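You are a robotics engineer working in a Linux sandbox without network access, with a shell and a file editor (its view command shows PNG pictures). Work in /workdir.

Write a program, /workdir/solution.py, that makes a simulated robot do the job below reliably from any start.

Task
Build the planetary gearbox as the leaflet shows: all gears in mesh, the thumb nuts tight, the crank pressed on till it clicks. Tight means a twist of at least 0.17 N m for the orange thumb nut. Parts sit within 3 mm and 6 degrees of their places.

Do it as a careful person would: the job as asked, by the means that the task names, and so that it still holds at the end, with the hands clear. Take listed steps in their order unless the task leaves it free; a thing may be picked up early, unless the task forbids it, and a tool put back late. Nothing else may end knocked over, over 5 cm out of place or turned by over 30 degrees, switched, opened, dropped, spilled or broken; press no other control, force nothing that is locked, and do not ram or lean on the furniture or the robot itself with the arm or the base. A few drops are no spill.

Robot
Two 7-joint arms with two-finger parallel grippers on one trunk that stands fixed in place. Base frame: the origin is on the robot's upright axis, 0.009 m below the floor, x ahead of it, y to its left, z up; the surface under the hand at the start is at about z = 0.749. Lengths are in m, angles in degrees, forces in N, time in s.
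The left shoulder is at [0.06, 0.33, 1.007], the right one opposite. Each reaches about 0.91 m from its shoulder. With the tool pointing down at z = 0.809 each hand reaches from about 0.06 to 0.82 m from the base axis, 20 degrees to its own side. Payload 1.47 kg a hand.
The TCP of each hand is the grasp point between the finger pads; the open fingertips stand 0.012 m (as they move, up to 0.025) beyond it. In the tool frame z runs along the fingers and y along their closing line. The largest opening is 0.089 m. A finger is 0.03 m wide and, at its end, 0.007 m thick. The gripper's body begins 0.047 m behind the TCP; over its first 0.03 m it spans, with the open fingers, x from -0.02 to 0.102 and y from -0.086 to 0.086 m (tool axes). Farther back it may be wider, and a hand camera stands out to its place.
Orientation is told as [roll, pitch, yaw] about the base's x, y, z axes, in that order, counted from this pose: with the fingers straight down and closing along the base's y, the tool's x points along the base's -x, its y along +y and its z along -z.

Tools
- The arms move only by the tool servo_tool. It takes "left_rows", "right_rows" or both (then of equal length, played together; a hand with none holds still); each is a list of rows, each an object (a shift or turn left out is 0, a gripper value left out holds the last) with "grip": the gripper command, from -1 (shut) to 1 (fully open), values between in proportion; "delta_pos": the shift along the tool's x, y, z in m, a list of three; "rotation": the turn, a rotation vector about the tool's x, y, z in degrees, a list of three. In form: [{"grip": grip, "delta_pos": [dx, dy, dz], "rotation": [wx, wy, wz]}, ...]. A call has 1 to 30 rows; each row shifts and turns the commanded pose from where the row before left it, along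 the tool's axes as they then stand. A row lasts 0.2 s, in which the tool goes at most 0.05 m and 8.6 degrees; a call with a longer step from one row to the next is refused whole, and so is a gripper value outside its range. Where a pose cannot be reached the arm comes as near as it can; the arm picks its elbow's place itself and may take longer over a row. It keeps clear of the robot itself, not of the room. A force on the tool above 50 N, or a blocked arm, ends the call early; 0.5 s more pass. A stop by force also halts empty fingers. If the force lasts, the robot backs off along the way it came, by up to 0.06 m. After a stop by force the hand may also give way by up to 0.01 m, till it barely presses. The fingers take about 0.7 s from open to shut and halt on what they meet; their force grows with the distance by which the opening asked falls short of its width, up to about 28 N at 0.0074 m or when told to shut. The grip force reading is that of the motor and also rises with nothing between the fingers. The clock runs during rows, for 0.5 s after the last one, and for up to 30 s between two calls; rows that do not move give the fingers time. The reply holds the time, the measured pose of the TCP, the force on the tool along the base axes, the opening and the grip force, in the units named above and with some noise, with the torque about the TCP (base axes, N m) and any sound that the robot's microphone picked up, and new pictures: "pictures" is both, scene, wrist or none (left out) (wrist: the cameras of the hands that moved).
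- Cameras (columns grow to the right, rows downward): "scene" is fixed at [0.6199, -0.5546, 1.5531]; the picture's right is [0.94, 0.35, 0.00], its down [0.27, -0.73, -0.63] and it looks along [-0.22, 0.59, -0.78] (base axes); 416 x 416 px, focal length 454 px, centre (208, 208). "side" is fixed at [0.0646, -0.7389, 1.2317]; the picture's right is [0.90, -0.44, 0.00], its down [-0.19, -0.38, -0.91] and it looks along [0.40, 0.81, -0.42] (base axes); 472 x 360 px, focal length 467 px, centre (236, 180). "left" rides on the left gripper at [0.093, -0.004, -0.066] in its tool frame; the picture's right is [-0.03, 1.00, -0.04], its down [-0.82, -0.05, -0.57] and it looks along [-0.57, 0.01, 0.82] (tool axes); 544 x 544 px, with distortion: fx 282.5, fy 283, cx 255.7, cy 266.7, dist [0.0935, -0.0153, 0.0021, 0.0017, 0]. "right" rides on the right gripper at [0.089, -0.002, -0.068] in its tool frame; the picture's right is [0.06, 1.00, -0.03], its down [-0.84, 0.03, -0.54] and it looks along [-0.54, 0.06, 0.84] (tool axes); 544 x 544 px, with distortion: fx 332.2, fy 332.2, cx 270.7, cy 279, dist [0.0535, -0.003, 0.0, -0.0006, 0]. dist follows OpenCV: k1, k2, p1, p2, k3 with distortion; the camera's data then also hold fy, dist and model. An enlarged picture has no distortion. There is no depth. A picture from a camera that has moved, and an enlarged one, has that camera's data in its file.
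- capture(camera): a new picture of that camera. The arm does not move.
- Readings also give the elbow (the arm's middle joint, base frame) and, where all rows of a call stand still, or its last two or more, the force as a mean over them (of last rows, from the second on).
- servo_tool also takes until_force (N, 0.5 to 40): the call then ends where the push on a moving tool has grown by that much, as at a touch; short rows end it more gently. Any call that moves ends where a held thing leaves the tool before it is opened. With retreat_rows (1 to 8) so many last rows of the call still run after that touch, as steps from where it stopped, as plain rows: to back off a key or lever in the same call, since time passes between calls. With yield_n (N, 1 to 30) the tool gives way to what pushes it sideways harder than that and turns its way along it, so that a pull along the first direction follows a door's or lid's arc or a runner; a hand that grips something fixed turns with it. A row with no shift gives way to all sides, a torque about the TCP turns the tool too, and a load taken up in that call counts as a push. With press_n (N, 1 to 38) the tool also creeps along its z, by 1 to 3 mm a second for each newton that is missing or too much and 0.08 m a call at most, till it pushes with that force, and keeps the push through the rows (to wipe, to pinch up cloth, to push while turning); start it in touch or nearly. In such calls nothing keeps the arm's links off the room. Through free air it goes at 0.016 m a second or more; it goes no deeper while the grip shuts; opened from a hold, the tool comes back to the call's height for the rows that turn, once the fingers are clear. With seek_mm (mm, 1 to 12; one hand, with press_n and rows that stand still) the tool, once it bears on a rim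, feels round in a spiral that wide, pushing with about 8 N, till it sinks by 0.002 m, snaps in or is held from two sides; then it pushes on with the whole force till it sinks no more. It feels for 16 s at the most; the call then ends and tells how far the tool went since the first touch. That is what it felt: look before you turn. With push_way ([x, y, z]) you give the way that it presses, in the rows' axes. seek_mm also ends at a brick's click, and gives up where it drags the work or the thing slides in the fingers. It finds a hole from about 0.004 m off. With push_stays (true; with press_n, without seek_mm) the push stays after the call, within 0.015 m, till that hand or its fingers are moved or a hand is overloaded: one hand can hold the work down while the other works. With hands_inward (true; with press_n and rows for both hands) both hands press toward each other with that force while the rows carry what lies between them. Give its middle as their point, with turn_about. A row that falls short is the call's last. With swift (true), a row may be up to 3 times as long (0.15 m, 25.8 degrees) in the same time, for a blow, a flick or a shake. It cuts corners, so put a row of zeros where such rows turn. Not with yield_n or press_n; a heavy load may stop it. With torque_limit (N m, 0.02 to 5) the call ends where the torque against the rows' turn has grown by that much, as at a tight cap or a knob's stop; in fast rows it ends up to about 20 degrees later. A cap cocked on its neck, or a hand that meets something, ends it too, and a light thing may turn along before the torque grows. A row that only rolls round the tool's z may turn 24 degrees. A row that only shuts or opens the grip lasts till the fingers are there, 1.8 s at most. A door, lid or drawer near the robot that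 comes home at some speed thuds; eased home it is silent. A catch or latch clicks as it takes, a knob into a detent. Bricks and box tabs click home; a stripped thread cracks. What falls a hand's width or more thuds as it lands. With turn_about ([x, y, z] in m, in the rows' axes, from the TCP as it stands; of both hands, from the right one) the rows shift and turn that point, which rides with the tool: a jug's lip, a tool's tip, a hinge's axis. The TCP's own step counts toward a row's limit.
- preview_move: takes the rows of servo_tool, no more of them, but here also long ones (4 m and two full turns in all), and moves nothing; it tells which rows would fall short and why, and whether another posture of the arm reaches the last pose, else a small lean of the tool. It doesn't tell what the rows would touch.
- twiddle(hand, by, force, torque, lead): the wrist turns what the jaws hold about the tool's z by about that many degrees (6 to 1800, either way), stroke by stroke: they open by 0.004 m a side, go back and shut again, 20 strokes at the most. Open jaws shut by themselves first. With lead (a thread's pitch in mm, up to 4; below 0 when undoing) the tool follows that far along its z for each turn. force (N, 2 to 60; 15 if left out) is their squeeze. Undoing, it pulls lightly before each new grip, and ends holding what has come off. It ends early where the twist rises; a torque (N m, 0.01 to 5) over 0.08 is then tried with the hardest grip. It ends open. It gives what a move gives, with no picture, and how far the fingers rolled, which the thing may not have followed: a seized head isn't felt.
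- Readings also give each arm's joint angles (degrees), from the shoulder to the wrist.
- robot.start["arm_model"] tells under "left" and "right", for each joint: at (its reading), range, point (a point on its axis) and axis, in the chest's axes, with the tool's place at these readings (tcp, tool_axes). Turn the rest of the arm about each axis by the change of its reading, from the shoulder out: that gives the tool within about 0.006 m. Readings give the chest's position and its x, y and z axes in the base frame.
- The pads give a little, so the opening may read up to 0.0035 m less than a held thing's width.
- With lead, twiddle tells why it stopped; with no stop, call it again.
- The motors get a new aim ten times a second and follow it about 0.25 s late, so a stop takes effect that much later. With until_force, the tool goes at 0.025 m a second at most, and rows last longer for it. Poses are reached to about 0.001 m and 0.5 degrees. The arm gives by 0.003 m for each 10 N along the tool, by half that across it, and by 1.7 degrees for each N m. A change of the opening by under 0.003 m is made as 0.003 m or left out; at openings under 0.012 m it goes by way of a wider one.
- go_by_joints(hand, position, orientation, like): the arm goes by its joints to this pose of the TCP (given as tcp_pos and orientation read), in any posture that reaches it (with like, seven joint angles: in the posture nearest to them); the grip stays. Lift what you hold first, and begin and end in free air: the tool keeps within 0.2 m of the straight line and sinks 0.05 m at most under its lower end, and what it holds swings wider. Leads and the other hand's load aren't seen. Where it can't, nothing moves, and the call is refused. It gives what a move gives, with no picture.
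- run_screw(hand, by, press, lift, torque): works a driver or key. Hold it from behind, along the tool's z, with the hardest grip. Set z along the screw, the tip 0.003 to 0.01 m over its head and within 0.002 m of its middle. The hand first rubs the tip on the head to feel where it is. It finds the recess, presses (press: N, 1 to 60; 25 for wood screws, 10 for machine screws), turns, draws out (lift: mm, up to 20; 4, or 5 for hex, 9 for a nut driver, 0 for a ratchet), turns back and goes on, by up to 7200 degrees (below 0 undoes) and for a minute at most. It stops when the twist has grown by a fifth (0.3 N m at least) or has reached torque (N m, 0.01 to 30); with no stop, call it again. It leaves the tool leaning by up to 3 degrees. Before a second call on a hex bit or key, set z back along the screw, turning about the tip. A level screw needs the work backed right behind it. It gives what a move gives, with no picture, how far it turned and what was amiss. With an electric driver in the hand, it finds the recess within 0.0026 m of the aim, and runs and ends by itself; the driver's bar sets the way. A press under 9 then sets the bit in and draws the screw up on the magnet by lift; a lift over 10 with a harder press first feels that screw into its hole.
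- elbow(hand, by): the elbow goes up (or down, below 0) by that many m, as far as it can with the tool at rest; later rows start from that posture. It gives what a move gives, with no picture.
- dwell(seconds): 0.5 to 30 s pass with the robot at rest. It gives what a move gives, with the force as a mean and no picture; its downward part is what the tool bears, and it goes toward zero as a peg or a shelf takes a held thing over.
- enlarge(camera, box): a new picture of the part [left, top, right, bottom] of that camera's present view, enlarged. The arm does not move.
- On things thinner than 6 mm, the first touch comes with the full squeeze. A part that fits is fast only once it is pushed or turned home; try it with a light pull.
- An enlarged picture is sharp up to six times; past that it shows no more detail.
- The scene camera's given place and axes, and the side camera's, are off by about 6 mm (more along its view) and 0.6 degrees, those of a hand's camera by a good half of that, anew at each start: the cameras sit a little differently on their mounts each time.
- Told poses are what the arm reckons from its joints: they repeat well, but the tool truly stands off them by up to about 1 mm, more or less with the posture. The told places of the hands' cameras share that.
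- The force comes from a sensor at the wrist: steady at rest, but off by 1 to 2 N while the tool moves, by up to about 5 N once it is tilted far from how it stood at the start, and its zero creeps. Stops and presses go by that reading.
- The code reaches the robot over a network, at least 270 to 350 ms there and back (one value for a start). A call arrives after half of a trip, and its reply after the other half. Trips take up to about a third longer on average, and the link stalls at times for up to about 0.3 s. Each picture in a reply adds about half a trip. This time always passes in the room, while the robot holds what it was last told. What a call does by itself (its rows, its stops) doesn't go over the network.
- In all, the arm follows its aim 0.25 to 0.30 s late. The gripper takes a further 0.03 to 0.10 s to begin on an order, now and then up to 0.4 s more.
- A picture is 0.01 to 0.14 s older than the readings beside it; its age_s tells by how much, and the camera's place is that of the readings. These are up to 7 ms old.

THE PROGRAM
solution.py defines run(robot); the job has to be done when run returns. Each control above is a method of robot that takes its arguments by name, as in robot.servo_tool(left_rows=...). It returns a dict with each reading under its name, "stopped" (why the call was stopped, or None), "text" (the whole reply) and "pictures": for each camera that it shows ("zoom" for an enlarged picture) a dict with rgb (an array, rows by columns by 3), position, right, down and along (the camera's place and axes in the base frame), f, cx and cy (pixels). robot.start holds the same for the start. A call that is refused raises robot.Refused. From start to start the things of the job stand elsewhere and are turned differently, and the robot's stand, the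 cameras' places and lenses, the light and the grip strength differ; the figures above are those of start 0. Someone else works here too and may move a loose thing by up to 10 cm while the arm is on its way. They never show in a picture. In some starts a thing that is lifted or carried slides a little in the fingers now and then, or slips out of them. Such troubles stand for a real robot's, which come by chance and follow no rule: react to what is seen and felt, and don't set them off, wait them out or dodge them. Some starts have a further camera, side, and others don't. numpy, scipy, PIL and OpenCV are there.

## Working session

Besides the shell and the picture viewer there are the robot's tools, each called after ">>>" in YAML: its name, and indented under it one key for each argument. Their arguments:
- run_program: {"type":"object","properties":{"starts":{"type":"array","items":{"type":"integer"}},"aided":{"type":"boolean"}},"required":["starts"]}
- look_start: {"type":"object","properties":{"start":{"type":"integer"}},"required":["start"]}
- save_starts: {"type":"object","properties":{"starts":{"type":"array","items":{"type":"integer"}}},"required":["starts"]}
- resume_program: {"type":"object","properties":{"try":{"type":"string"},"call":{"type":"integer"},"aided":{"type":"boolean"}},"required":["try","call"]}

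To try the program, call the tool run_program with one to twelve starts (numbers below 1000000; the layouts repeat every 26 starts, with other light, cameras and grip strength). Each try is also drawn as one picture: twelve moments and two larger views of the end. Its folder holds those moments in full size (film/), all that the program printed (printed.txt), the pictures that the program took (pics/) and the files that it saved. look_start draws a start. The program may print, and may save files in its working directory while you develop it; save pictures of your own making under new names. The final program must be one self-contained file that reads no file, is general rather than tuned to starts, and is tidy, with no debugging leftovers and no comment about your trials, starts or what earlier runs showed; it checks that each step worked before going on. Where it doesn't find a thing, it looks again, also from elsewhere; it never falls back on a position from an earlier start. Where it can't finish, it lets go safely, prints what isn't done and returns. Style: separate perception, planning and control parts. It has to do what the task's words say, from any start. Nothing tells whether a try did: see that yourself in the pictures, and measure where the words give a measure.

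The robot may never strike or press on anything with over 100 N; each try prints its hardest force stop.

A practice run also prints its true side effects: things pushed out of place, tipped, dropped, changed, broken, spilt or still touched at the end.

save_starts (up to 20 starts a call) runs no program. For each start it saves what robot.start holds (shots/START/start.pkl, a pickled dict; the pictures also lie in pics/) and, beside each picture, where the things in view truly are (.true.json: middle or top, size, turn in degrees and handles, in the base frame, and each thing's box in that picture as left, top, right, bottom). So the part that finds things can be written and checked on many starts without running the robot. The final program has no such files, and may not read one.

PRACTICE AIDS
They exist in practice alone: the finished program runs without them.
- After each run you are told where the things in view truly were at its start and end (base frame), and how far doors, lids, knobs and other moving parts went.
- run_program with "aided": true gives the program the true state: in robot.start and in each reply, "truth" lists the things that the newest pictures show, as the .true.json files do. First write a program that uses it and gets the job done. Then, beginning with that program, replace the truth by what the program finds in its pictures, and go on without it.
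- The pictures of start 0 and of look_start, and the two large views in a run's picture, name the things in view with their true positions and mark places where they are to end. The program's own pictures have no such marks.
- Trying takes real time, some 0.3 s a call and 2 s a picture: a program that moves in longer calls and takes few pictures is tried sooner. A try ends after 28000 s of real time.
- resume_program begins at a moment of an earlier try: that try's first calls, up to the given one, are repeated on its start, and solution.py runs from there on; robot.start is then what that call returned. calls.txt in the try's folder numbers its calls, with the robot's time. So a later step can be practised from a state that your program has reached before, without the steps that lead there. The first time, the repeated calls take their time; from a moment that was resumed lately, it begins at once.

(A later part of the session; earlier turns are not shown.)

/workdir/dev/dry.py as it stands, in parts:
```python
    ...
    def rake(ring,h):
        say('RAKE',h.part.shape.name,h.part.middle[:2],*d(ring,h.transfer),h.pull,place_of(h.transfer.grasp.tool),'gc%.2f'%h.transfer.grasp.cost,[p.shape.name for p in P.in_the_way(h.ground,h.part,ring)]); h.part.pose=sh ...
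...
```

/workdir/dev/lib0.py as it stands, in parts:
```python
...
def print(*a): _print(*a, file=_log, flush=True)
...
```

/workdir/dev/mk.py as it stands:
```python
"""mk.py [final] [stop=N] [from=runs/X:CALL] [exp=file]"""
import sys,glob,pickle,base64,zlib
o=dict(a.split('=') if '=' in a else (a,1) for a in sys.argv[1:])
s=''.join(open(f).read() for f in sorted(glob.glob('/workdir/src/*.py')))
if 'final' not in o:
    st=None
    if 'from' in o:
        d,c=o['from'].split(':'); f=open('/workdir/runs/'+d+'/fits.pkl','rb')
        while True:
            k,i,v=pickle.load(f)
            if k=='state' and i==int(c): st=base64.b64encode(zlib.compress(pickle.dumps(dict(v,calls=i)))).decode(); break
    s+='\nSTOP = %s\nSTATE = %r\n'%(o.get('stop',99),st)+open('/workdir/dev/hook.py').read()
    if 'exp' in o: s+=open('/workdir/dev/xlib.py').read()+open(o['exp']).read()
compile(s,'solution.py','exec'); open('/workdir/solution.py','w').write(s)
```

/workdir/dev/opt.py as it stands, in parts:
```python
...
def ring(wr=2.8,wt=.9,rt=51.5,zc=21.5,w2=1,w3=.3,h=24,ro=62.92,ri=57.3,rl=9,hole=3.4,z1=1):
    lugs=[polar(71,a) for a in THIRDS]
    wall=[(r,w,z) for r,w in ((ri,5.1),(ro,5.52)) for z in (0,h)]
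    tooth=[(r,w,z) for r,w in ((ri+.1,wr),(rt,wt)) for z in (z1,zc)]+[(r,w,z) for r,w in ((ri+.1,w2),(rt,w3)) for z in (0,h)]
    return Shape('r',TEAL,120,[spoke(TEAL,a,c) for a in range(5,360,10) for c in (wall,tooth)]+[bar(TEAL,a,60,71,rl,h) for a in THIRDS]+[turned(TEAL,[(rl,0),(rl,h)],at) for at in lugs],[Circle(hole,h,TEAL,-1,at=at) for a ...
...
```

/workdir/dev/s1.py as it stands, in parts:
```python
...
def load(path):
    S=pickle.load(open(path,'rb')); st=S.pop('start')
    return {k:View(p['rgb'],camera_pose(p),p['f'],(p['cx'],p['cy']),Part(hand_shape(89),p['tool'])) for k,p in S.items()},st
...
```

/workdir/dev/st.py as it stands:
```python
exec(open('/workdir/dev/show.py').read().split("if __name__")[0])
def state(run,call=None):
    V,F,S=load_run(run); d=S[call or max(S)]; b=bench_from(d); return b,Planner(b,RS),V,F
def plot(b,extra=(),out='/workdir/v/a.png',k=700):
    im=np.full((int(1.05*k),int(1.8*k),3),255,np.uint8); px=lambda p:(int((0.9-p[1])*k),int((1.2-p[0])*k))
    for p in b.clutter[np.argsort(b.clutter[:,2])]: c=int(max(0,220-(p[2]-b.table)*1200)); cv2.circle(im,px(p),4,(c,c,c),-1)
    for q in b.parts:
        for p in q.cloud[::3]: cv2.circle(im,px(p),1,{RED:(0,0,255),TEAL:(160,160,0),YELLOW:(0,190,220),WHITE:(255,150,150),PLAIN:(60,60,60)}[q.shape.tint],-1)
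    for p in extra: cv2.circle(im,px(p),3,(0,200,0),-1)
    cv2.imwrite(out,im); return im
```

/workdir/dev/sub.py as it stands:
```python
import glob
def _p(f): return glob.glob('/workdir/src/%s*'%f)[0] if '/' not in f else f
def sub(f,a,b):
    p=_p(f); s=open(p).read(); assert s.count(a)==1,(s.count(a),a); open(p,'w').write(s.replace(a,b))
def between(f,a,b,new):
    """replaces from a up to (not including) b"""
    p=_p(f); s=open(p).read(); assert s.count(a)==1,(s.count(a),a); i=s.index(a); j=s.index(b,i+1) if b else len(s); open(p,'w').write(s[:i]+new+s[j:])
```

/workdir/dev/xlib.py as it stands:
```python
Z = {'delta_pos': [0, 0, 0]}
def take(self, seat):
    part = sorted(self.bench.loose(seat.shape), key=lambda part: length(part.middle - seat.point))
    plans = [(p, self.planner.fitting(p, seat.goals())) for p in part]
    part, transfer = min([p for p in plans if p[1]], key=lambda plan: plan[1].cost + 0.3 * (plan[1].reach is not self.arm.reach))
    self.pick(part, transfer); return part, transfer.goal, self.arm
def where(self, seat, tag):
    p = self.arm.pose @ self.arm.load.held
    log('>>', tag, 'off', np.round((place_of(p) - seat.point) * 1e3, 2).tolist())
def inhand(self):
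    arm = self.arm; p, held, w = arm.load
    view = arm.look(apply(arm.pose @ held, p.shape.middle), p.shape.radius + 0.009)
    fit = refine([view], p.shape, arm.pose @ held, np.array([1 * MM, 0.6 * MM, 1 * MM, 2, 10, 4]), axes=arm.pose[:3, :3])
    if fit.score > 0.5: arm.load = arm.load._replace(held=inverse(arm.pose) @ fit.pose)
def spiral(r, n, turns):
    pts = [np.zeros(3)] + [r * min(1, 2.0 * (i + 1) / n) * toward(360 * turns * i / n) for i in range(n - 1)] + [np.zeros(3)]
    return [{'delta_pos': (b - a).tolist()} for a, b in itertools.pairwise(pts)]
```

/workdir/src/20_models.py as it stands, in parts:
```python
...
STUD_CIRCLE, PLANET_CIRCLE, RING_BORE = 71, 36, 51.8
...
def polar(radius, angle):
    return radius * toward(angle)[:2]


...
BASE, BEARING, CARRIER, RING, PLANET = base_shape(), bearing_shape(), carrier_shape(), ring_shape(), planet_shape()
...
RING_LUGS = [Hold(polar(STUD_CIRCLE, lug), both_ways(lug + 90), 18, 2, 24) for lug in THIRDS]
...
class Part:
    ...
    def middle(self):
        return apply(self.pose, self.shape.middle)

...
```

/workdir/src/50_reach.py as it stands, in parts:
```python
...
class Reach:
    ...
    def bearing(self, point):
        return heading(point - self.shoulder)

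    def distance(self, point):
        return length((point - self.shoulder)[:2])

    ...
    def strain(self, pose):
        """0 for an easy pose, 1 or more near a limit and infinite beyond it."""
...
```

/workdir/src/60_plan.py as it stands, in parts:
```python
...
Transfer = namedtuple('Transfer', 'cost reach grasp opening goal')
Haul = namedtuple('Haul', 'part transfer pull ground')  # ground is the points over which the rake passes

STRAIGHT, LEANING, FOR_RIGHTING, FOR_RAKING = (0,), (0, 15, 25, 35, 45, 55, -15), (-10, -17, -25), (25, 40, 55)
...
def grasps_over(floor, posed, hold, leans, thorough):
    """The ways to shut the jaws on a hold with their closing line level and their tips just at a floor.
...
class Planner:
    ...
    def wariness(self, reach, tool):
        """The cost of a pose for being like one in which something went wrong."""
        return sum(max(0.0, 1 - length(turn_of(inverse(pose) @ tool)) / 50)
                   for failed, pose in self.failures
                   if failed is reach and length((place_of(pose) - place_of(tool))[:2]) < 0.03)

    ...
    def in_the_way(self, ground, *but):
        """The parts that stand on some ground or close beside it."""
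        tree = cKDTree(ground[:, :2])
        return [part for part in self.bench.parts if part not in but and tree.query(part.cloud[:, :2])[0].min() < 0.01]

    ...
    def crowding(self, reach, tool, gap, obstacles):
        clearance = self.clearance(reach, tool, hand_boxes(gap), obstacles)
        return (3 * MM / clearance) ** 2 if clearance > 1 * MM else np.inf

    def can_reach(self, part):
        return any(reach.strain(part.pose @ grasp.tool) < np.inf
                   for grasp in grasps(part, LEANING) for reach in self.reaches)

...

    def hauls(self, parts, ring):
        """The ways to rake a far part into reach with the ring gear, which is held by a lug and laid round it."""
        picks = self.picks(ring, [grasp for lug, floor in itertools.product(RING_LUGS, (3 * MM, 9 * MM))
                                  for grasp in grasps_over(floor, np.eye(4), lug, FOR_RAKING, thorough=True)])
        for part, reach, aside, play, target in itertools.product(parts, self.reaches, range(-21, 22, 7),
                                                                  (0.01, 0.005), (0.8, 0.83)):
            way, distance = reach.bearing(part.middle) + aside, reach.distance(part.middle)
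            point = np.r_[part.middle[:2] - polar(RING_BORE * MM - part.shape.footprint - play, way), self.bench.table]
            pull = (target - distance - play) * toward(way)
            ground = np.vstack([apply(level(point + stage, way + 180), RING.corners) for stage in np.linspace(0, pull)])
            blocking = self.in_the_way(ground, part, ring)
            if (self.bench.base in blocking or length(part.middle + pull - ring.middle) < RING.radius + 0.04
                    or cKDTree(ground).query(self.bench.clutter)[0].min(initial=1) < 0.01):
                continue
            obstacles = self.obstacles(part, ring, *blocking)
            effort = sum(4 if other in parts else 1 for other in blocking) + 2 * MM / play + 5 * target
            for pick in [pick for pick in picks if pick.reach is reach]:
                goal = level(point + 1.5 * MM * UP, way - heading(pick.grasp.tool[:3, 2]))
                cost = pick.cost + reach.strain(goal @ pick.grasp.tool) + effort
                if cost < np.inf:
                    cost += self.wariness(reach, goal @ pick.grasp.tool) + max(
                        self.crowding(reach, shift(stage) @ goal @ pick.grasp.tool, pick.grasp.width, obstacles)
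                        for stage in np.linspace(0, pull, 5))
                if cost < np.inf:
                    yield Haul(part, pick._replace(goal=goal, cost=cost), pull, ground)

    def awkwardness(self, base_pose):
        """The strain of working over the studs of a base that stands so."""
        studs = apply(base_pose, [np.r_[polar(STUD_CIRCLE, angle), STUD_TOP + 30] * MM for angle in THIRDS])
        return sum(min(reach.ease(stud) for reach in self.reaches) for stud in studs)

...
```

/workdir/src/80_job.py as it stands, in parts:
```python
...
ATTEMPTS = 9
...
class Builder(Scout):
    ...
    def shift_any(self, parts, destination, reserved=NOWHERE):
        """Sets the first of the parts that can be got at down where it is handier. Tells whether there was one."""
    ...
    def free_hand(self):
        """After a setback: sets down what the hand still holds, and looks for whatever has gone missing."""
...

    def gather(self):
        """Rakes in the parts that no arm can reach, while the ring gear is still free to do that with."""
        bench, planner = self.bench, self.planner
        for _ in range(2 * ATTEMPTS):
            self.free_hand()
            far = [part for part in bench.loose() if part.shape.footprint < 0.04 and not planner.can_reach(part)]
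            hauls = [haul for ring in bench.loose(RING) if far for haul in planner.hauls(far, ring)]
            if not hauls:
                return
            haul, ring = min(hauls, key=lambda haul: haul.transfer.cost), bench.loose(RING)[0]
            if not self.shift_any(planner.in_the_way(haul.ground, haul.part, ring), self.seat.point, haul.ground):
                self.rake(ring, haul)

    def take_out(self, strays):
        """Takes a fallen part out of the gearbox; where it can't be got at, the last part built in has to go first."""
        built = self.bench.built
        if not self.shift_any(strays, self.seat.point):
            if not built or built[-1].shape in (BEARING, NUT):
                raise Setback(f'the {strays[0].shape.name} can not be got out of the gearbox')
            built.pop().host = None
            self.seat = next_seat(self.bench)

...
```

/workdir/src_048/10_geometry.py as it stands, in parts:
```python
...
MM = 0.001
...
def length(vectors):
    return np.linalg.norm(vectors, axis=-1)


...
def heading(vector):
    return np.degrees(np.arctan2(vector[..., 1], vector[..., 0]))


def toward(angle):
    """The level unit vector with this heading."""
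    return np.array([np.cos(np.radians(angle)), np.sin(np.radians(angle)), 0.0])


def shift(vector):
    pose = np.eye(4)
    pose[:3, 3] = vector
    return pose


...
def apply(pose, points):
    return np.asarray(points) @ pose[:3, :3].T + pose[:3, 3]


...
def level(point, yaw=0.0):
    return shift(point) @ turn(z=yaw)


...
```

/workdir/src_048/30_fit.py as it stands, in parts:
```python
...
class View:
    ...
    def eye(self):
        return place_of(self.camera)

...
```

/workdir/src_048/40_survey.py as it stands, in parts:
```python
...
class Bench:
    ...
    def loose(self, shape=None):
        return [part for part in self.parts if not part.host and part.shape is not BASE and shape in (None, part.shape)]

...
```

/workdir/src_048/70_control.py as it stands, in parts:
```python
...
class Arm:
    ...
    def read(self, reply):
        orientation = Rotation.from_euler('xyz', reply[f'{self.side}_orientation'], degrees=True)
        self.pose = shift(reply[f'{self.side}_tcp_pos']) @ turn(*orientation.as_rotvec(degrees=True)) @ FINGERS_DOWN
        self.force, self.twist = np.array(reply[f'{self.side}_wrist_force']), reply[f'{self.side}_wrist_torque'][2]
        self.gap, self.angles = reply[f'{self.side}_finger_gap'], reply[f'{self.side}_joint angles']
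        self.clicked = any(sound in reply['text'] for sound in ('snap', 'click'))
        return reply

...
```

```bash
cd /workdir && sed -n '/^class Bench/,$p' src/40_survey.py; grep -n "BENCH_LOW" src/*.py | head -3; cat dev/hook.py | head -80
```

```text
class Bench:
    """What is known of the bench: its height, the things of the kit, and points on everything else."""

    def __init__(self):
        self.table = None
        self.parts = []
        self.built = []
        self.clutter = np.empty((0, 3))
        self.extent = None
        self.last_seen = []

    @property
    def base(self):
        return self.all(BASE)[0]

    @property
    def landmark(self):
        """The part that shows best how the gearbox stands."""
        return (self.fitted(BRIDGE) + self.fitted(RING) + [self.base])[0]

    def all(self, shape):
        return [part for part in self.parts if part.shape is shape]

    def fitted(self, shape):
        return [part for part in self.built if part.shape is shape]

    def loose(self, shape=None):
        return [part for part in self.parts if not part.host and part.shape is not BASE and shape in (None, part.shape)]

    def missing(self):
        return [shape for shape, count in KIT.items() if len(self.all(shape)) < count]

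    def near(self, point, radius, but=None):
        return [part for part in self.parts
                if part is not but and length((part.middle - point)[:2]) < radius + part.shape.radius]

    def left_over(self):
        counts = {shape: count - len(self.fitted(shape)) for shape, count in KIT.items() if shape is not BASE}
        return ', '.join(f'{count} x {shape.name}' for shape, count in counts.items() if count)

    def is_astray(self, part):
        """Whether a loose part lies on the gearbox or leans on it."""
        return part is not self.base and length((part.cloud - self.base.middle)[:, :2]).min() < BASE.footprint - 2 * MM

    def margin(self, points):
        """How far points lie inside the area over which the kit was laid out."""
        return -(points[..., :2] @ self.extent[:, :2].T + self.extent[:, 2]).max(axis=-1)

    def is_screened(self, eye, point):
        """Whether the clutter stands at a point or between it and the eye."""
        return distance_to_segment(self.clutter, eye, point).min(initial=1) < 12 * MM

    def add(self, part):
        """Takes note of a part if its like is missing and no other is known in its place. Tells whether it did."""
        is_new = part.shape in self.missing() and all(
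            length(other.middle - part.middle) > 0.8 * min(part.shape.height, 15 * MM)
            for other in self.parts if other.shape.tint == part.shape.tint)
        if is_new:
            self.parts.append(part)
        return is_new

    def lay_down(self, part):
        """Takes it that a part lies on the bench, unless it is so high that another may be under it."""
        if part.bottom < self.table + 5 * MM:
            part.pose = raised(part.pose, self.table - part.bottom)

    def lose(self, part, point):
        """Takes note that a part has to be looked for. The base can't go far and is measured anew anyway."""
        if part is not self.base:
            self.parts.remove(part)
            self.last_seen.append(np.r_[point[:2], self.table])

    def settle(self, part, seat):
        """Takes note that a part is built in. It sits on its pin, so its place tells where its host now stands."""
        self.put(seat.host, shift((place_of(part.pose) - seat.point) * [1, 1, 0]) @ seat.host.pose)
        part.pose, part.host = level(seat.point, yaw_of(part.pose)), seat.host
        self.built.append(part)

    def put(self, part, pose):
        """Gives a part a new pose, and with it all that rides on it."""
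        for rider in self.parts:
            if rider.host is part:
                self.put(rider, pose @ inverse(part.pose) @ rider.pose)
        part.pose = pose

    def set_table(self, height):
        for part in self.parts:
            part.pose = raised(part.pose, height - self.table)
        self.table = height

    def take_stock(self, points):
        """Keeps the points that belong to no part as clutter, and the area over which the parts lie as safe ground."""
        clouds = np.vstack([part.cloud for part in self.parts])
        self.extent = ConvexHull(clouds[:, :2]).equations
        points = points[points[:, 2] > self.table + 15 * MM]
        points = points[cKDTree(clouds * [1, 1, 0.5]).query(points * [1, 1, 0.5])[0] > 22 * MM]
        crowd = cKDTree(points)
        tops = thinned(points, 10 * MM)
        tops = tops[crowd.query_ball_point(tops, 12 * MM, return_length=True) > 25]
        columns = np.vstack([tops - depth * UP for depth in np.arange(0, 0.35, 0.02)])
        self.clutter = thinned(columns[columns[:, 2] > self.table], 15 * MM)


src/40_survey.py:5:BENCH_LOW, BENCH_HIGH = np.array([0.12, -0.86, 0.70]), np.array([1.14, 0.86, 1.08])
src/40_survey.py:51:    return points[np.all((points > BENCH_LOW) & (points < BENCH_HIGH), axis=1)]
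src/40_survey.py:55:    counts, edges = np.histogram(points[:, 2], np.arange(BENCH_LOW[2], BENCH_LOW[2] + 0.1, 2 * MM))


# ======== development hook ========
import pickle, time, os, sys, traceback, builtins, base64, zlib
np.set_printoptions(precision=1, suppress=True, linewidth=220)
_log = open('log.txt', 'w'); _S = dict(calls=0, clock=0, views=0, job=None, t0=time.time(), seat=0)
def log(*a): builtins.print('%d/%.0f' % (_S['calls'], _S['clock']), *a, file=_log, flush=True)
def P_(p): return '(%.1f %.1f %.1f y%.1f t%.1f)' % (*(place_of(p)[:2] * 1e3), (p[2, 3] - (_S['job'].bench.table or 0)) * 1e3, yaw_of(p), min(tilt_of(p), 180 - tilt_of(p)))
def wrap_robot(robot):
    for name in ('servo_tool', 'enlarge', 'capture', 'twiddle', 'dwell', 'preview_move', 'go_by_joints', 'elbow'):
        def make(name, f):
            def g(**k):
                r = f(**k); _S['calls'] += 1; _S['clock'] = r.get('clock', _S['clock'])
                if name == 'enlarge': _S['pic'] = r['pictures']['zoom']; _S['truth'] = r.get('truth'); return r
                side = k.get('hand') or ('left' if 'left_rows' in k else 'right')
                extra = [l for l in r['text'].split('\n') if l and not l.startswith(('left_', 'right_', 'chest', 'clock')) and 'joints allow' not in l]
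                extra = [l.replace('the force on the tool changed by as much as was asked; the commanded pose now lies on the row\'s line, as far along as the tool got', 'TOUCH') for l in extra]
                if side + '_tcp_pos' in r:
                    log('    ', name[:5], side[0], len(k.get(side + '_rows', [])), {a: b for a, b in k.items() if 'rows' not in a and a != 'hand'} or '',
                        (np.array(r[side + '_tcp_pos']) - [0, 0, getattr(getattr(_S['job'],'bench',None),'table',0) or 0]) * 1e3, np.array(r[side + '_orientation']), 'F', np.array(r[side + '_wrist_force']), 'T%.2f' % r[side + '_wrist_torque'][2], 'gap%.1f' % (r[side + '_finger_gap'] * 1e3), *extra, 'J', *np.round(r[side + '_joint angles']).astype(int))
                return r
            return g
        setattr(robot, name, make(name, getattr(robot, name)))
def traced(owner, name, show=None, before=None):
    f = getattr(owner, name) if owner else globals()[name]
    def g(*a, **k):
        if before: before(*a, **k)
        r = f(*a, **k)
        if show: show(r, *a, **k)
        return r
    if owner: setattr(owner, name, g)
    else: globals()[name] = g
_fits = open('fits.pkl', 'wb')
def _looked(v, arm, *a, **k):
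    _S['views'] += 1; v.id = _S['calls']
    pickle.dump(('view', v.id, dict(jpg=cv2.imencode('.jpg', _S['pic']['rgb'][..., ::-1], [1, 95, cv2.IMWRITE_JPEG_SAMPLING_FACTOR, 0x111111])[1], camera=v.camera, focal=v.focal, centre=v.centre + .5, tool=arm.pose, gap=arm.gap, side=arm.side, truth=_S['truth'], table=_S['job'].bench.table)), _fits); _fits.flush()
def _refined(r, views, shape, pose, spread, prior=None, axes=None, others=(), radius=None):
    if sys._getframe(2).f_code.co_name in ('<genexpr>', 'locate') and _S.get('in_locate'): return
    _note(r, views, shape, pose, others)
def _note(r, views, shape, pose, others):
    log('  fit', [v.id for v in views], shape.name, P_(r.pose), 'd', (place_of(r.pose) - place_of(pose)) * 1e3, 'dy%.1f' % wrap(yaw_of(r.pose) - yaw_of(pose), shape.period or 1e-3), 's%.2f' % r.score)
    pickle.dump(('fit', [v.id for v in views], dict(shape=shape.name, pose=r.pose, guess=pose, score=r.score, cameras=[v.camera for v in views], others=[(o.shape.name, o.pose) for o in others])), _fits); _fits.flush()
def _located(r, view, shape, guesses, radius, spread, others=()):
    _S['in_locate'] = False; _note(r, [view], shape, guesses[0], others)
traced(Arm, 'look', _looked); traced(None, 'refine', _refined); traced(None, 'locate', _located, lambda *a, **k: _S.update(in_locate=True))
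traced(None, 'calibrate', lambda r, v, p: log('CAL', len(v), place_of(r[0]) * 1e3, np.round(turn_of(r[0]), 2).tolist(), np.round(r[1] * 1e3, 2).tolist(), 'scatter %.2f' % r[2]))
def _desc(x):
    if isinstance(x, Part): return x.shape.name + P_(x.pose)
    if isinstance(x, Seat): return 'seat:' + x.shape.name + str((x.point - [0, 0, x.bench.table]) * 1e3)
    if isinstance(x, Transfer): return 'T(%s c%.1f open%.0f goal%s)' % ('L' if x.reach.shoulder[1] > 0 else 'R', x.cost, x.opening * 1e3, P_(x.goal))
    if isinstance(x, np.ndarray) and x.shape == (4, 4): return P_(x)
    return x.name if isinstance(x, Shape) else '%.4f' % x if isinstance(x, float) else getattr(x, 'side', '') if '<' in str(x) else str(x)[:40]
for _c in Builder.__mro__[:-1]:
    for _n, _f in list(vars(_c).items()):
        if callable(_f) and _n not in ('__init__', 'go', 'go_aloft', 'refit', 'stations', 'call', 'go_to_look', 'fail', 'neighbours', 'sight', 'persist', 'free_hand', 'find_gears', 'advance', 'scan', 'fasten', 'sweep'):
            traced(_c, _n, None, lambda self, *a, _n=_n, **k: log(_n.upper(), *map(_desc, a)))
traced(Bench, 'settle', None, lambda b, p, s: log('SEATED', p.shape.name, (place_of(p.pose) - s.point) * 1e3, 't%.1f' % tilt_of(p.pose)))
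traced(Arm, 'sink', lambda r, *a, **k: log('SUNK %.1f' % (r * 1e3)))
Setback.__init__ = lambda self, *a: (log('SETBACK', *a), Exception.__init__(self, *a))[1]
def _dump(job):
    b = job.bench
    return dict(table=b.table, clutter=b.clutter.astype(np.float16), extent=b.extent, parts=[(p.shape.name, p.pose, b.parts.index(p.host) if p.host else None) for p in b.parts],
                arms=[(a.mount, a.mount_error, a.table, a.aim, a.load and (b.parts.index(a.load.part), a.load.held, a.load.width)) for a in job.arms], arm=job.arms.index(job.arm), built=[b.parts.index(p) for p in b.built], seat=_S['seat'], start=_S['start'])
def checkpoint(job, *a):
    job.arm.robot.dwell(seconds=0.5)
    pickle.dump(('state', _S['calls'], _dump(job)), _fits); _fits.flush(); log('CHECKPOINT', _S['calls'], 'seat', _S['seat'], 'wall %.0f' % (time.time() - _S['t0']))
def _restore(job, d):
    b = job.bench; by = {s.name: s for s in KIT}
    b.table, b.clutter, b.extent = d['table'], d['clutter'].astype(float), d['extent']; b.parts = [Part(by[n], p) for n, p, h in d['parts']]
    for p, (n, _, h) in zip(b.parts, d['parts']): p.host = None if h is None else b.parts[h]
    order = lambda p: (p.pose[2, 3] > b.table + .058, [BEARING, CARRIER, None, RING, PLANET, SUN, SPACER, BRIDGE, NUT, CRANK].index(None if p.host.shape is CARRIER else p.shape), b.parts.index(p.host))
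    b.built = [b.parts[i] for i in d['built']] if 'built' in d else sorted((p for p in b.parts if p.host), key=order)
    for a, v in zip(job.arms, d['arms']):
        m, a.mount_error, a.table, a.aim, l = v; a.mounts = [m]; a.load = l and Load(b.parts[l[0]], *l[1:])
    job.arm = job.arms[d['arm']]
_init = Builder.__init__
def _init2(self, robot): _S['job'] = self; _init(self, robot)
Builder.__init__ = _init2
_persist = Builder.persist
def _persist2(self, step):
```

```bash
cd /workdir && ls shots/16 shots/16/pics; head -c 600 shots/16/pics/*scene.true.json; echo; sed -n '80,200p' dev/hook.py | cut -c1-220
```

```text
shots/16:
pics
start.pkl

shots/16/pics:
000_left.json
000_left.png
000_left.true.json
000_right.json
000_right.png
000_right.true.json
000_scene.json
000_scene.png
000_scene.true.json
000_side.json
000_side.png
000_side.true.json
{"time_s": 0.0, "things": [{"name": "gearbox base", "centre": [0.758, 0.135, 0.773], "size": [0.168, 0.168, 0.075], "yaw": -94.0, "tilt": 0, "foot_top_z": [0.735, 0.81], "box": [168, 191, 235, 244]}, {"name": "red bearing", "centre": [0.64, 0.189, 0.739], "size": [0.022, 0.022, 0.007], "yaw": 122.0, "tilt": 0, "foot_top_z": [0.735, 0.742], "box": [227, 245, 237, 253]}, {"name": "red bearing", "centre": [0.598, 0.051, 0.739], "size": [0.022, 0.022, 0.007], "yaw": 74.0, "tilt": 0, "foot_top_z": [0.735, 0.742], "box": [268, 222, 277, 229]}, {"name": "red bearing", "centre": [0.941, 0.118, 0.739],
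def _persist2(self, step):
    if step.__name__ in ('advance',):
        _S['seat'] = len(self.bench.built); checkpoint(self)
        if _S['seat'] >= STOP: raise SystemExit
        if 'experiment' in globals(): experiment(self)
    return _persist(self, step)
Builder.persist = _persist2
_run = run
def run(robot):
    wrap_robot(robot)
    if STATE:
        d = _S['state'] = pickle.loads(zlib.decompress(base64.b64decode(STATE))); _S['calls'] = d['calls']
        pics = {k: dict(p, rgb=np.zeros((544, 544, 3), np.uint8)) for k, p in d['start']['pictures'].items()}
        robot.start = {**d['start'], **robot.start, 'pictures': pics}
        Builder.survey = lambda self: _restore(self, d); Builder.draw_base_near = lambda self: None
    _S['start'] = dict(robot.start, pictures={k: dict(p, rgb=None) for k, p in robot.start['pictures'].items()}, truth=None, text='')
    try: _run(robot)
    except SystemExit: pass
    except Exception: log(traceback.format_exc()); builtins.print('CRASH', traceback.format_exc()[-300:])
    log('END wall %.0f' % (time.time() - _S['t0']))
```

```bash
cd /workdir && python3 - <<'E'
import json,glob,numpy as np
for s in (16,42,68,94,33):
    seen={}
    for f in glob.glob(f'shots/{s}/pics/*.true.json'):
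        for t in json.load(open(f))['things']:
            p=t.get('centre') or t.get('top')
            if p: seen[(t['name'],tuple(np.round(p,3)))]=(p,t.get('tilt'),t.get('yaw'))
    print(s,len(seen))
    for (n,_),(p,tilt,yaw) in seen.items():
        d=min(np.hypot(p[0]-.06,p[1]-y) for y in(.33,-.33))
        if d>0.8 or 'base' in n or 'ring g' in n: print('   ',n,np.round(p[:2],3),round(d,3),tilt,yaw)
E
```

```text
16 16
    gearbox base [0.758 0.135] 0.725 0 -94.0
    red bearing [0.941 0.118] 0.906 0 -118.0
    red bearing [0.925 0.031] 0.915 0 98.0
    planet carrier [0.929 0.264] 0.872 0 174.0
    ring gear [0.714 0.387] 0.656 0 -146.0
    planet gear [0.907 0.499] 0.864 0 6.0
    planet gear [1.04  0.418] 0.984 0 -145.0
    white spacer [0.881 0.43 ] 0.827 0 -58.0
42 16
    gearbox base [0.758 0.135] 0.725 0 -94.0
    red bearing [0.941 0.118] 0.906 0 -118.0
    red bearing [0.925 0.031] 0.915 0 98.0
    planet carrier [0.929 0.264] 0.872 0 174.0
    ring gear [0.714 0.387] 0.656 0 -146.0
    planet gear [0.907 0.499] 0.864 0 6.0
    planet gear [1.04  0.418] 0.984 0 -145.0
    white spacer [0.881 0.43 ] 0.827 0 -58.0
68 16
    gearbox base [0.758 0.135] 0.725 0 -94.0
    red bearing [0.941 0.118] 0.906 0 -118.0
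    red bearing [0.925 0.031] 0.915 0 98.0
    planet carrier [0.929 0.264] 0.872 0 174.0
    ring gear [0.714 0.387] 0.656 0 -146.0
    planet gear [0.907 0.499] 0.864 0 6.0
    planet gear [1.04  0.418] 0.984 0 -145.0
    white spacer [0.881 0.43 ] 0.827 0 -58.0
94 16
    gearbox base [0.758 0.135] 0.725 0 -94.0
    red bearing [0.941 0.118] 0.906 0 -118.0
    red bearing [0.925 0.031] 0.915 0 98.0
    planet carrier [0.929 0.264] 0.872 0 174.0
    ring gear [0.714 0.387] 0.656 0 -146.0
    planet gear [0.907 0.499] 0.864 0 6.0
    planet gear [1.04  0.418] 0.984 0 -145.0
    white spacer [0.881 0.43 ] 0.827 0 -58.0
33 16
    gearbox base [0.778 0.031] 0.778 0 -85.0
    red bearing [0.848 0.143] 0.81 0 120.0
    planet carrier [0.884 0.225] 0.831 0 -96.0
    ring gear [0.727 0.267] 0.67 0 -115.0
    planet gear [0.911 0.339] 0.851 0 -160.0
    planet gear [1.063 0.257] 1.006 0 -114.0
    sun gear [0.963 0.069] 0.94 0 174.0
```

```bash
cd /workdir && python3 - <<'E'
exec(open('/workdir/dev/sub.py').read())
sub('60',"Haul = namedtuple('Haul', 'part transfer pull ground')  # ground is the points over which the rake passes",
"Haul = namedtuple('Haul', 'part transfer pull ground blocking')  # ground is the points over which the rake passes")
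between('60','    def hauls(self','    def awkwardness','''    def casts(self, part, picks):
        """The transfers that lay the ring gear round a far part, in sets with the same goal, each with its heading."""
        for reach, aside, veer, play in itertools.product(self.reaches, range(-21, 22, 7), (0, -25, 25), (0.01, 0.005)):
            way = reach.bearing(part.middle) + aside
            centre = part.middle[:2] - polar(RING_BORE * MM - part.shape.footprint - play, way + veer)
            transfers = []
            for pick in (pick for pick in picks if pick.reach is reach):
                goal = level([*centre, self.bench.table + 1.5 * MM], way - heading(pick.grasp.tool[:3, 2]))
                cost = pick.cost + 2 * MM / play + abs(veer) / 100 + reach.strain(goal @ pick.grasp.tool)
                if cost < np.inf:
                    transfers.append(pick._replace(goal=goal, cost=cost))
            if transfers:
                yield sorted(transfers, key=lambda transfer: transfer.cost)[:4], way

    def hauls(self, parts, ring, fixed):
        """The ways to rake a far part into reach with the ring gear held by a lug, past the parts that are fixed."""
        picks = self.picks(ring, [grasp for lug, floor in itertools.product(RING_LUGS, (3 * MM, 9 * MM))
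                                  for grasp in grasps_over(floor, np.eye(4), lug, FOR_RAKING, thorough=True)])
        for part in parts:
            for (transfers, way), target in itertools.product(self.casts(part, picks), (0.8, 0.83, 0.85)):
                reach, outline = transfers[0].reach, apply(transfers[0].goal, RING.corners)
                pull = (target - reach.distance(part.middle) - 0.01) * toward(way)
                ground = np.vstack([outline + stage for stage in np.linspace(0, pull, 25)])
                blocking = self.in_the_way(ground, part, ring)
                room = cKDTree(ground).query(self.bench.clutter, distance_upper_bound=0.05)[0].min(initial=1)
                if room < 4 * MM or set(blocking) & set(fixed) or length(part.middle + pull - ring.middle) < 0.12:
                    continue
                obstacles = self.obstacles(part, ring, *blocking)
                for transfer in transfers:
                    tool = transfer.goal @ transfer.grasp.tool
                    cost = transfer.cost + len(blocking) + 8 * MM / room + 5 * target + self.wariness(reach, tool)
                    cost += max(self.crowding(reach, shift(stage) @ tool, transfer.grasp.width, obstacles)
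                                for stage in np.linspace(0, pull, 5))
                    if cost < np.inf:
                        yield Haul(part, transfer._replace(cost=cost), pull, ground, blocking)

''')
between('80','    def gather(self','    def take_out','''    def gather(self):
        """Rakes in the parts that no arm can reach, while the ring gear is still free to do that with."""
        bench, planner, fixed = self.bench, self.planner, [self.bench.base]
        for _ in range(2 * ATTEMPTS):
            self.free_hand()
            far = [part for part in bench.loose() if part.shape.footprint < 0.04 and not planner.can_reach(part)]
            hauls = [haul for ring in bench.loose(RING) if far for haul in planner.hauls(far, ring, fixed + far)]
            if not hauls:
                return
            haul = min(hauls, key=lambda haul: haul.transfer.cost)
            if not haul.blocking:
                self.rake(bench.loose(RING)[0], haul)
            elif not self.shift_any(haul.blocking, self.seat.point, haul.ground):
                fixed += haul.blocking

''')
E
timeout 560 python3 dev/dry.py 045_start42 2>&1 | tail -30
```

```text
shift bearing [0.605 0.089] L lean 0 c2.6 w22 [0.64 0.31] 2.9s
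shift bearing [0.641 0.189] L lean -0 c3.2 w22 [ 0.61 -0.02] 2.7s
shift gearbox base [0.758 0.134] L lean 15 c0.6 w8 [0.645 0.175] 1.5s
RAKE bearing [0.926 0.03 ] ring gear [0.71  0.394] L lean 40 c7.8 w18 [0.896 0.023] [-0.075  0.016 -0.   ] [-0.044  0.076  0.038] gc1.77 [] 18.5s
shift thumb nut [0.909 0.187] L lean 45 c5.0 w24 [0.7  0.29] 15.7s
RAKE bearing [0.942 0.117] ring gear [0.71  0.394] L lean 25 c6.8 w18 [0.913 0.128] [-0.063  0.024 -0.   ] [-0.045  0.078  0.038] gc1.48 [] 15.3s
shift planet gear [0.908 0.498] L lean 55 c5.2 w18 [0.7  0.39] 2.2s
shift spacer [0.882 0.429] L lean 35 c5.0 w15 [0.65 0.01] 8.1s
RAKE planet gear [1.041 0.417] ring gear [0.71  0.394] L lean 55 c8.6 w18 [1.016 0.422] [-0.142 -0.03  -0.   ] [-0.046  0.079  0.03 ] gc1.90 [] 1.5s
shift planet carrier [0.938 0.263] L lean 35 c6.9 w20 [0.77 0.26] 2.1s
shift bearing [0.855 0.046] L lean 45 c4.4 w22 [0.64 0.31] 2.0s
shift planet gear [0.906 0.388] L lean 55 c3.8 w18 [0.65 0.35] 1.2s
shift planet gear [ 0.656 -0.149] R lean -0 c3.2 w40 [ 0.61 -0.03] 1.9s
shift sun gear [ 0.642 -0.089] L lean 15 c3.1 w40 [0.66 0.35] 2.4s
shift spacer [ 0.728 -0.222] R lean 0 c2.5 w15 [0.6 0. ] 4.5s
shift bridge [ 0.736 -0.058] R lean 25 c4.1 w18 [ 0.63 -0.08] 1.2s
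shift bearing [0.882 0.14 ] L lean 45 c4.2 w22 [0.64 0.35] 0.9s
shift thumb nut [ 0.663 -0.208] R lean 0 c2.6 w24 [0.6 0. ] 2.0s
shift crank [ 0.852 -0.188] R lean 35 c5.4 w56 [ 0.641 -0.069] 2.5s
shift crank [ 0.62 -0.06] R lean -10 c3.5 w56 [ 0.623 -0.019] 0.5s
done 20
```

```bash
cd /workdir && python3 dev/mk.py stop=3
```

```text
(no output)
```

>>> run_program:
  starts: [42,68]

```text
start 42: the program ran to its end; ended at 691 s after 378 calls; force stops 0; side effects: none; picture: runs/050_start42/film.png
truly, at the start (base frame, m): gearbox base middle [0.758, 0.135, 0.781], turned -94.0 degrees; red bearing middle [0.64, 0.189, 0.747], turned 122.0 degrees; red bearing middle [0.598, 0.051, 0.747], turned 74.0 degrees; red bearing middle [0.941, 0.118, 0.747], turned -118.0 degrees; red bearing middle [0.605, 0.089, 0.747], turned 74.0 degrees; red bearing middle [0.925, 0.031, 0.747], turned 98.0 degrees; planet carrier middle [0.929, 0.264, 0.753], turned 174.0 degrees; ring gear middle [0.714, 0.387, 0.755], turned -146.0 degrees; planet gear middle [0.653, -0.147, 0.756], turned 17.0 degrees; planet gear middle [0.907, 0.499, 0.756], turned 6.0 degrees; planet gear middle [1.04, 0.418, 0.756], turned -145.0 degrees; sun gear middle [0.64, -0.088, 0.771], turned 120.0 degrees; three-armed bridge middle [0.753, -0.054, 0.748], turned -81.0 degrees; white spacer middle [0.881, 0.43, 0.752], turned -58.0 degrees; white spacer middle [0.588, -0.078, 0.752], turned -80.0 degrees; white spacer middle [0.726, -0.22, 0.752], turned 120.0 degrees
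truly, at the end (base frame, m): gearbox base middle [0.645, 0.176, 0.781], turned -74.0 degrees; red bearing middle [0.68, 0.186, 0.77], turned 121.0 degrees; red bearing middle [0.598, 0.051, 0.747], turned 74.0 degrees; red bearing middle [0.886, 0.131, 0.747], turned -114.0 degrees; red bearing middle [0.645, 0.176, 0.761], turned 71.0 degrees; red bearing middle [0.862, 0.037, 0.747], turned 110.0 degrees; planet carrier middle [0.639, 0.182, 0.768], turned 136.0 degrees; ring gear middle [0.719, 0.387, 0.755], turned -146.0 degrees; planet gear middle [0.653, -0.147, 0.756], turned 17.0 degrees; planet gear middle [0.907, 0.499, 0.756], turned 6.0 degrees; planet gear middle [0.866, 0.398, 0.756], turned -144.0 degrees; sun gear middle [0.64, -0.088, 0.771], turned 120.0 degrees; three-armed bridge middle [0.753, -0.054, 0.748], turned -81.0 degrees; white spacer middle [0.71, 0.401, 0.752], turned -58.0 degrees; white spacer middle [0.588, -0.078, 0.752], turned -80.0 degrees; white spacer middle [0.726, -0.22, 0.752], turned 120.0 degrees

start 68: the program ran to its end; ended at 728 s after 370 calls; force stops 0; side effects: none; picture: runs/050_start68/film.png
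truly, at the start (base frame, m): gearbox base middle [0.758, 0.135, 0.778], turned -94.0 degrees; red bearing middle [0.64, 0.189, 0.744], turned 122.0 degrees; red bearing middle [0.598, 0.051, 0.744], turned 74.0 degrees; red bearing middle [0.941, 0.118, 0.744], turned -118.0 degrees; red bearing middle [0.605, 0.089, 0.744], turned 74.0 degrees; red bearing middle [0.925, 0.031, 0.744], turned 98.0 degrees; planet carrier middle [0.929, 0.264, 0.75], turned 174.0 degrees; ring gear middle [0.714, 0.387, 0.752], turned -146.0 degrees; planet gear middle [0.653, -0.147, 0.753], turned 17.0 degrees; planet gear middle [0.907, 0.499, 0.753], turned 6.0 degrees; planet gear middle [1.04, 0.418, 0.753], turned -145.0 degrees; sun gear middle [0.64, -0.088, 0.768], turned 120.0 degrees; three-armed bridge middle [0.753, -0.054, 0.745], turned -81.0 degrees; white spacer middle [0.881, 0.43, 0.749], turned -58.0 degrees; white spacer middle [0.588, -0.078, 0.749], turned -80.0 degrees; white spacer middle [0.726, -0.22, 0.749], turned 120.0 degrees
truly, at the end (base frame, m): gearbox base middle [0.664, 0.212, 0.778], turned -74.0 degrees; red bearing middle [0.64, 0.33, 0.744], turned 121.0 degrees; red bearing middle [0.699, 0.221, 0.767], turned 70.0 degrees; red bearing middle [0.883, 0.127, 0.744], turned -144.0 degrees; red bearing middle [0.664, 0.211, 0.758], turned 68.0 degrees; red bearing middle [0.844, 0.044, 0.744], turned 110.0 degrees; planet carrier middle [0.657, 0.217, 0.765], turned 136.0 degrees; ring gear middle [0.716, 0.386, 0.752], turned -145.0 degrees; planet gear middle [0.653, -0.147, 0.753], turned 17.0 degrees; planet gear middle [0.701, 0.391, 0.753], turned 6.0 degrees; planet gear middle [0.859, 0.409, 0.753], turned -160.0 degrees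; sun gear middle [0.64, -0.088, 0.768], turned 120.0 degrees; three-armed bridge middle [0.753, -0.054, 0.745], turned -81.0 degrees; white spacer middle [0.651, 0.01, 0.749], turned -87.0 degrees; white spacer middle [0.588, -0.078, 0.749], turned -80.0 degrees; white spacer middle [0.726, -0.22, 0.749], turned 120.0 degrees
```

```bash
cd /workdir && for s in 42 68; do echo == $s; grep -E "SETBACK|RAKE|SHIFT_PART|CRASH|out of reach|UNWIND" runs/050_start$s/log.txt | cut -c1-170; done; grep -n "RAKE" runs/050_start42/log.txt | cut -c1-20
```

```text
== 42
101/130 UNWIND
131/191 UNWIND
140/216 SHIFT_PART bearing(640.9 188.2 -0.0 y0.9 t0.0) T(L c2.5 open36 goal(640.0 310.0 0.0 y0.9 t0.0))
150/239 SHIFT_PART bearing(605.4 88.5 -0.0 y18.3 t0.0) T(L c3.1 open36 goal(610.0 -20.0 0.0 y18.3 t0.0))
160/262 SHIFT_PART gearbox base(758.0 134.2 0.0 y116.4 t0.0) T(L c0.6 open22 goal(645.2 175.2 0.0 y136.4 t0.0))
171/287 RAKE ring gear(710.5 393.1 0.0 y64.1 t0.0) 
194/344 SETBACK there is no place to look from
205/359 SHIFT_PART thumb nut(909.1 186.8 -0.0 y11.9 t0.0) T(L c5.0 open38 goal(700.0 290.0 0.0 y11.9 t0.0))
215/392 RAKE ring gear(711.5 393.7 0.0 y64.0 t0.0) 
242/452 SHIFT_PART spacer(882.0 428.3 0.0 y6.3 t0.0) T(L c4.2 open29 goal(710.0 400.0 0.0 y6.3 t0.0))
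252/474 RAKE ring gear(712.5 393.7 0.0 y63.9 t0.0) 
270/518 UNWIND
318/593 SHIFT_PART planet carrier(938.7 262.4 -0.0 y54.4 t0.0) T(L c6.9 open34 goal(770.0 260.0 0.0 y24.4 t0.0))
== 68
98/140 UNWIND
125/199 UNWIND
137/229 SHIFT_PART bearing(640.3 187.7 -0.0 y-27.1 t0.0) T(L c3.0 open36 goal(640.0 330.0 0.0 y-27.1 t0.0))
147/254 SHIFT_PART gearbox base(756.7 134.8 0.0 y116.4 t0.0) T(L c0.6 open22 goal(664.8 211.9 0.0 y136.4 t0.0))
158/278 RAKE ring gear(709.3 392.3 0.0 y64.1 t0.0) 
175/334 UNWIND
186/354 SHIFT_PART thumb nut(907.9 186.3 -0.0 y11.9 t0.0) T(L c4.9 open38 goal(610.0 -20.0 0.0 y-18.1 t0.0))
196/387 RAKE ring gear(709.5 392.6 0.0 y64.3 t0.0) 
197/404 UNWIND
223/458 SHIFT_PART planet gear(906.6 497.0 -0.0 y5.8 t0.0) T(L c5.2 open32 goal(700.0 390.0 0.0 y5.8 t0.0))
233/480 SHIFT_PART spacer(880.6 427.4 0.0 y-0.0 t0.0) T(L c4.8 open29 goal(650.0 10.0 0.0 y-30.0 t0.0))
243/507 RAKE ring gear(709.6 392.7 0.0 y64.4 t0.0) 
307/623 SHIFT_PART planet carrier(937.3 261.8 -0.0 y54.4 t0.0) T(L c9.0 open34 goal(750.0 70.0 0.0 y54.4 t0.0))
284:171/287 RAKE rin
357:215/392 RAKE rin
419:252/474 RAKE rin
```

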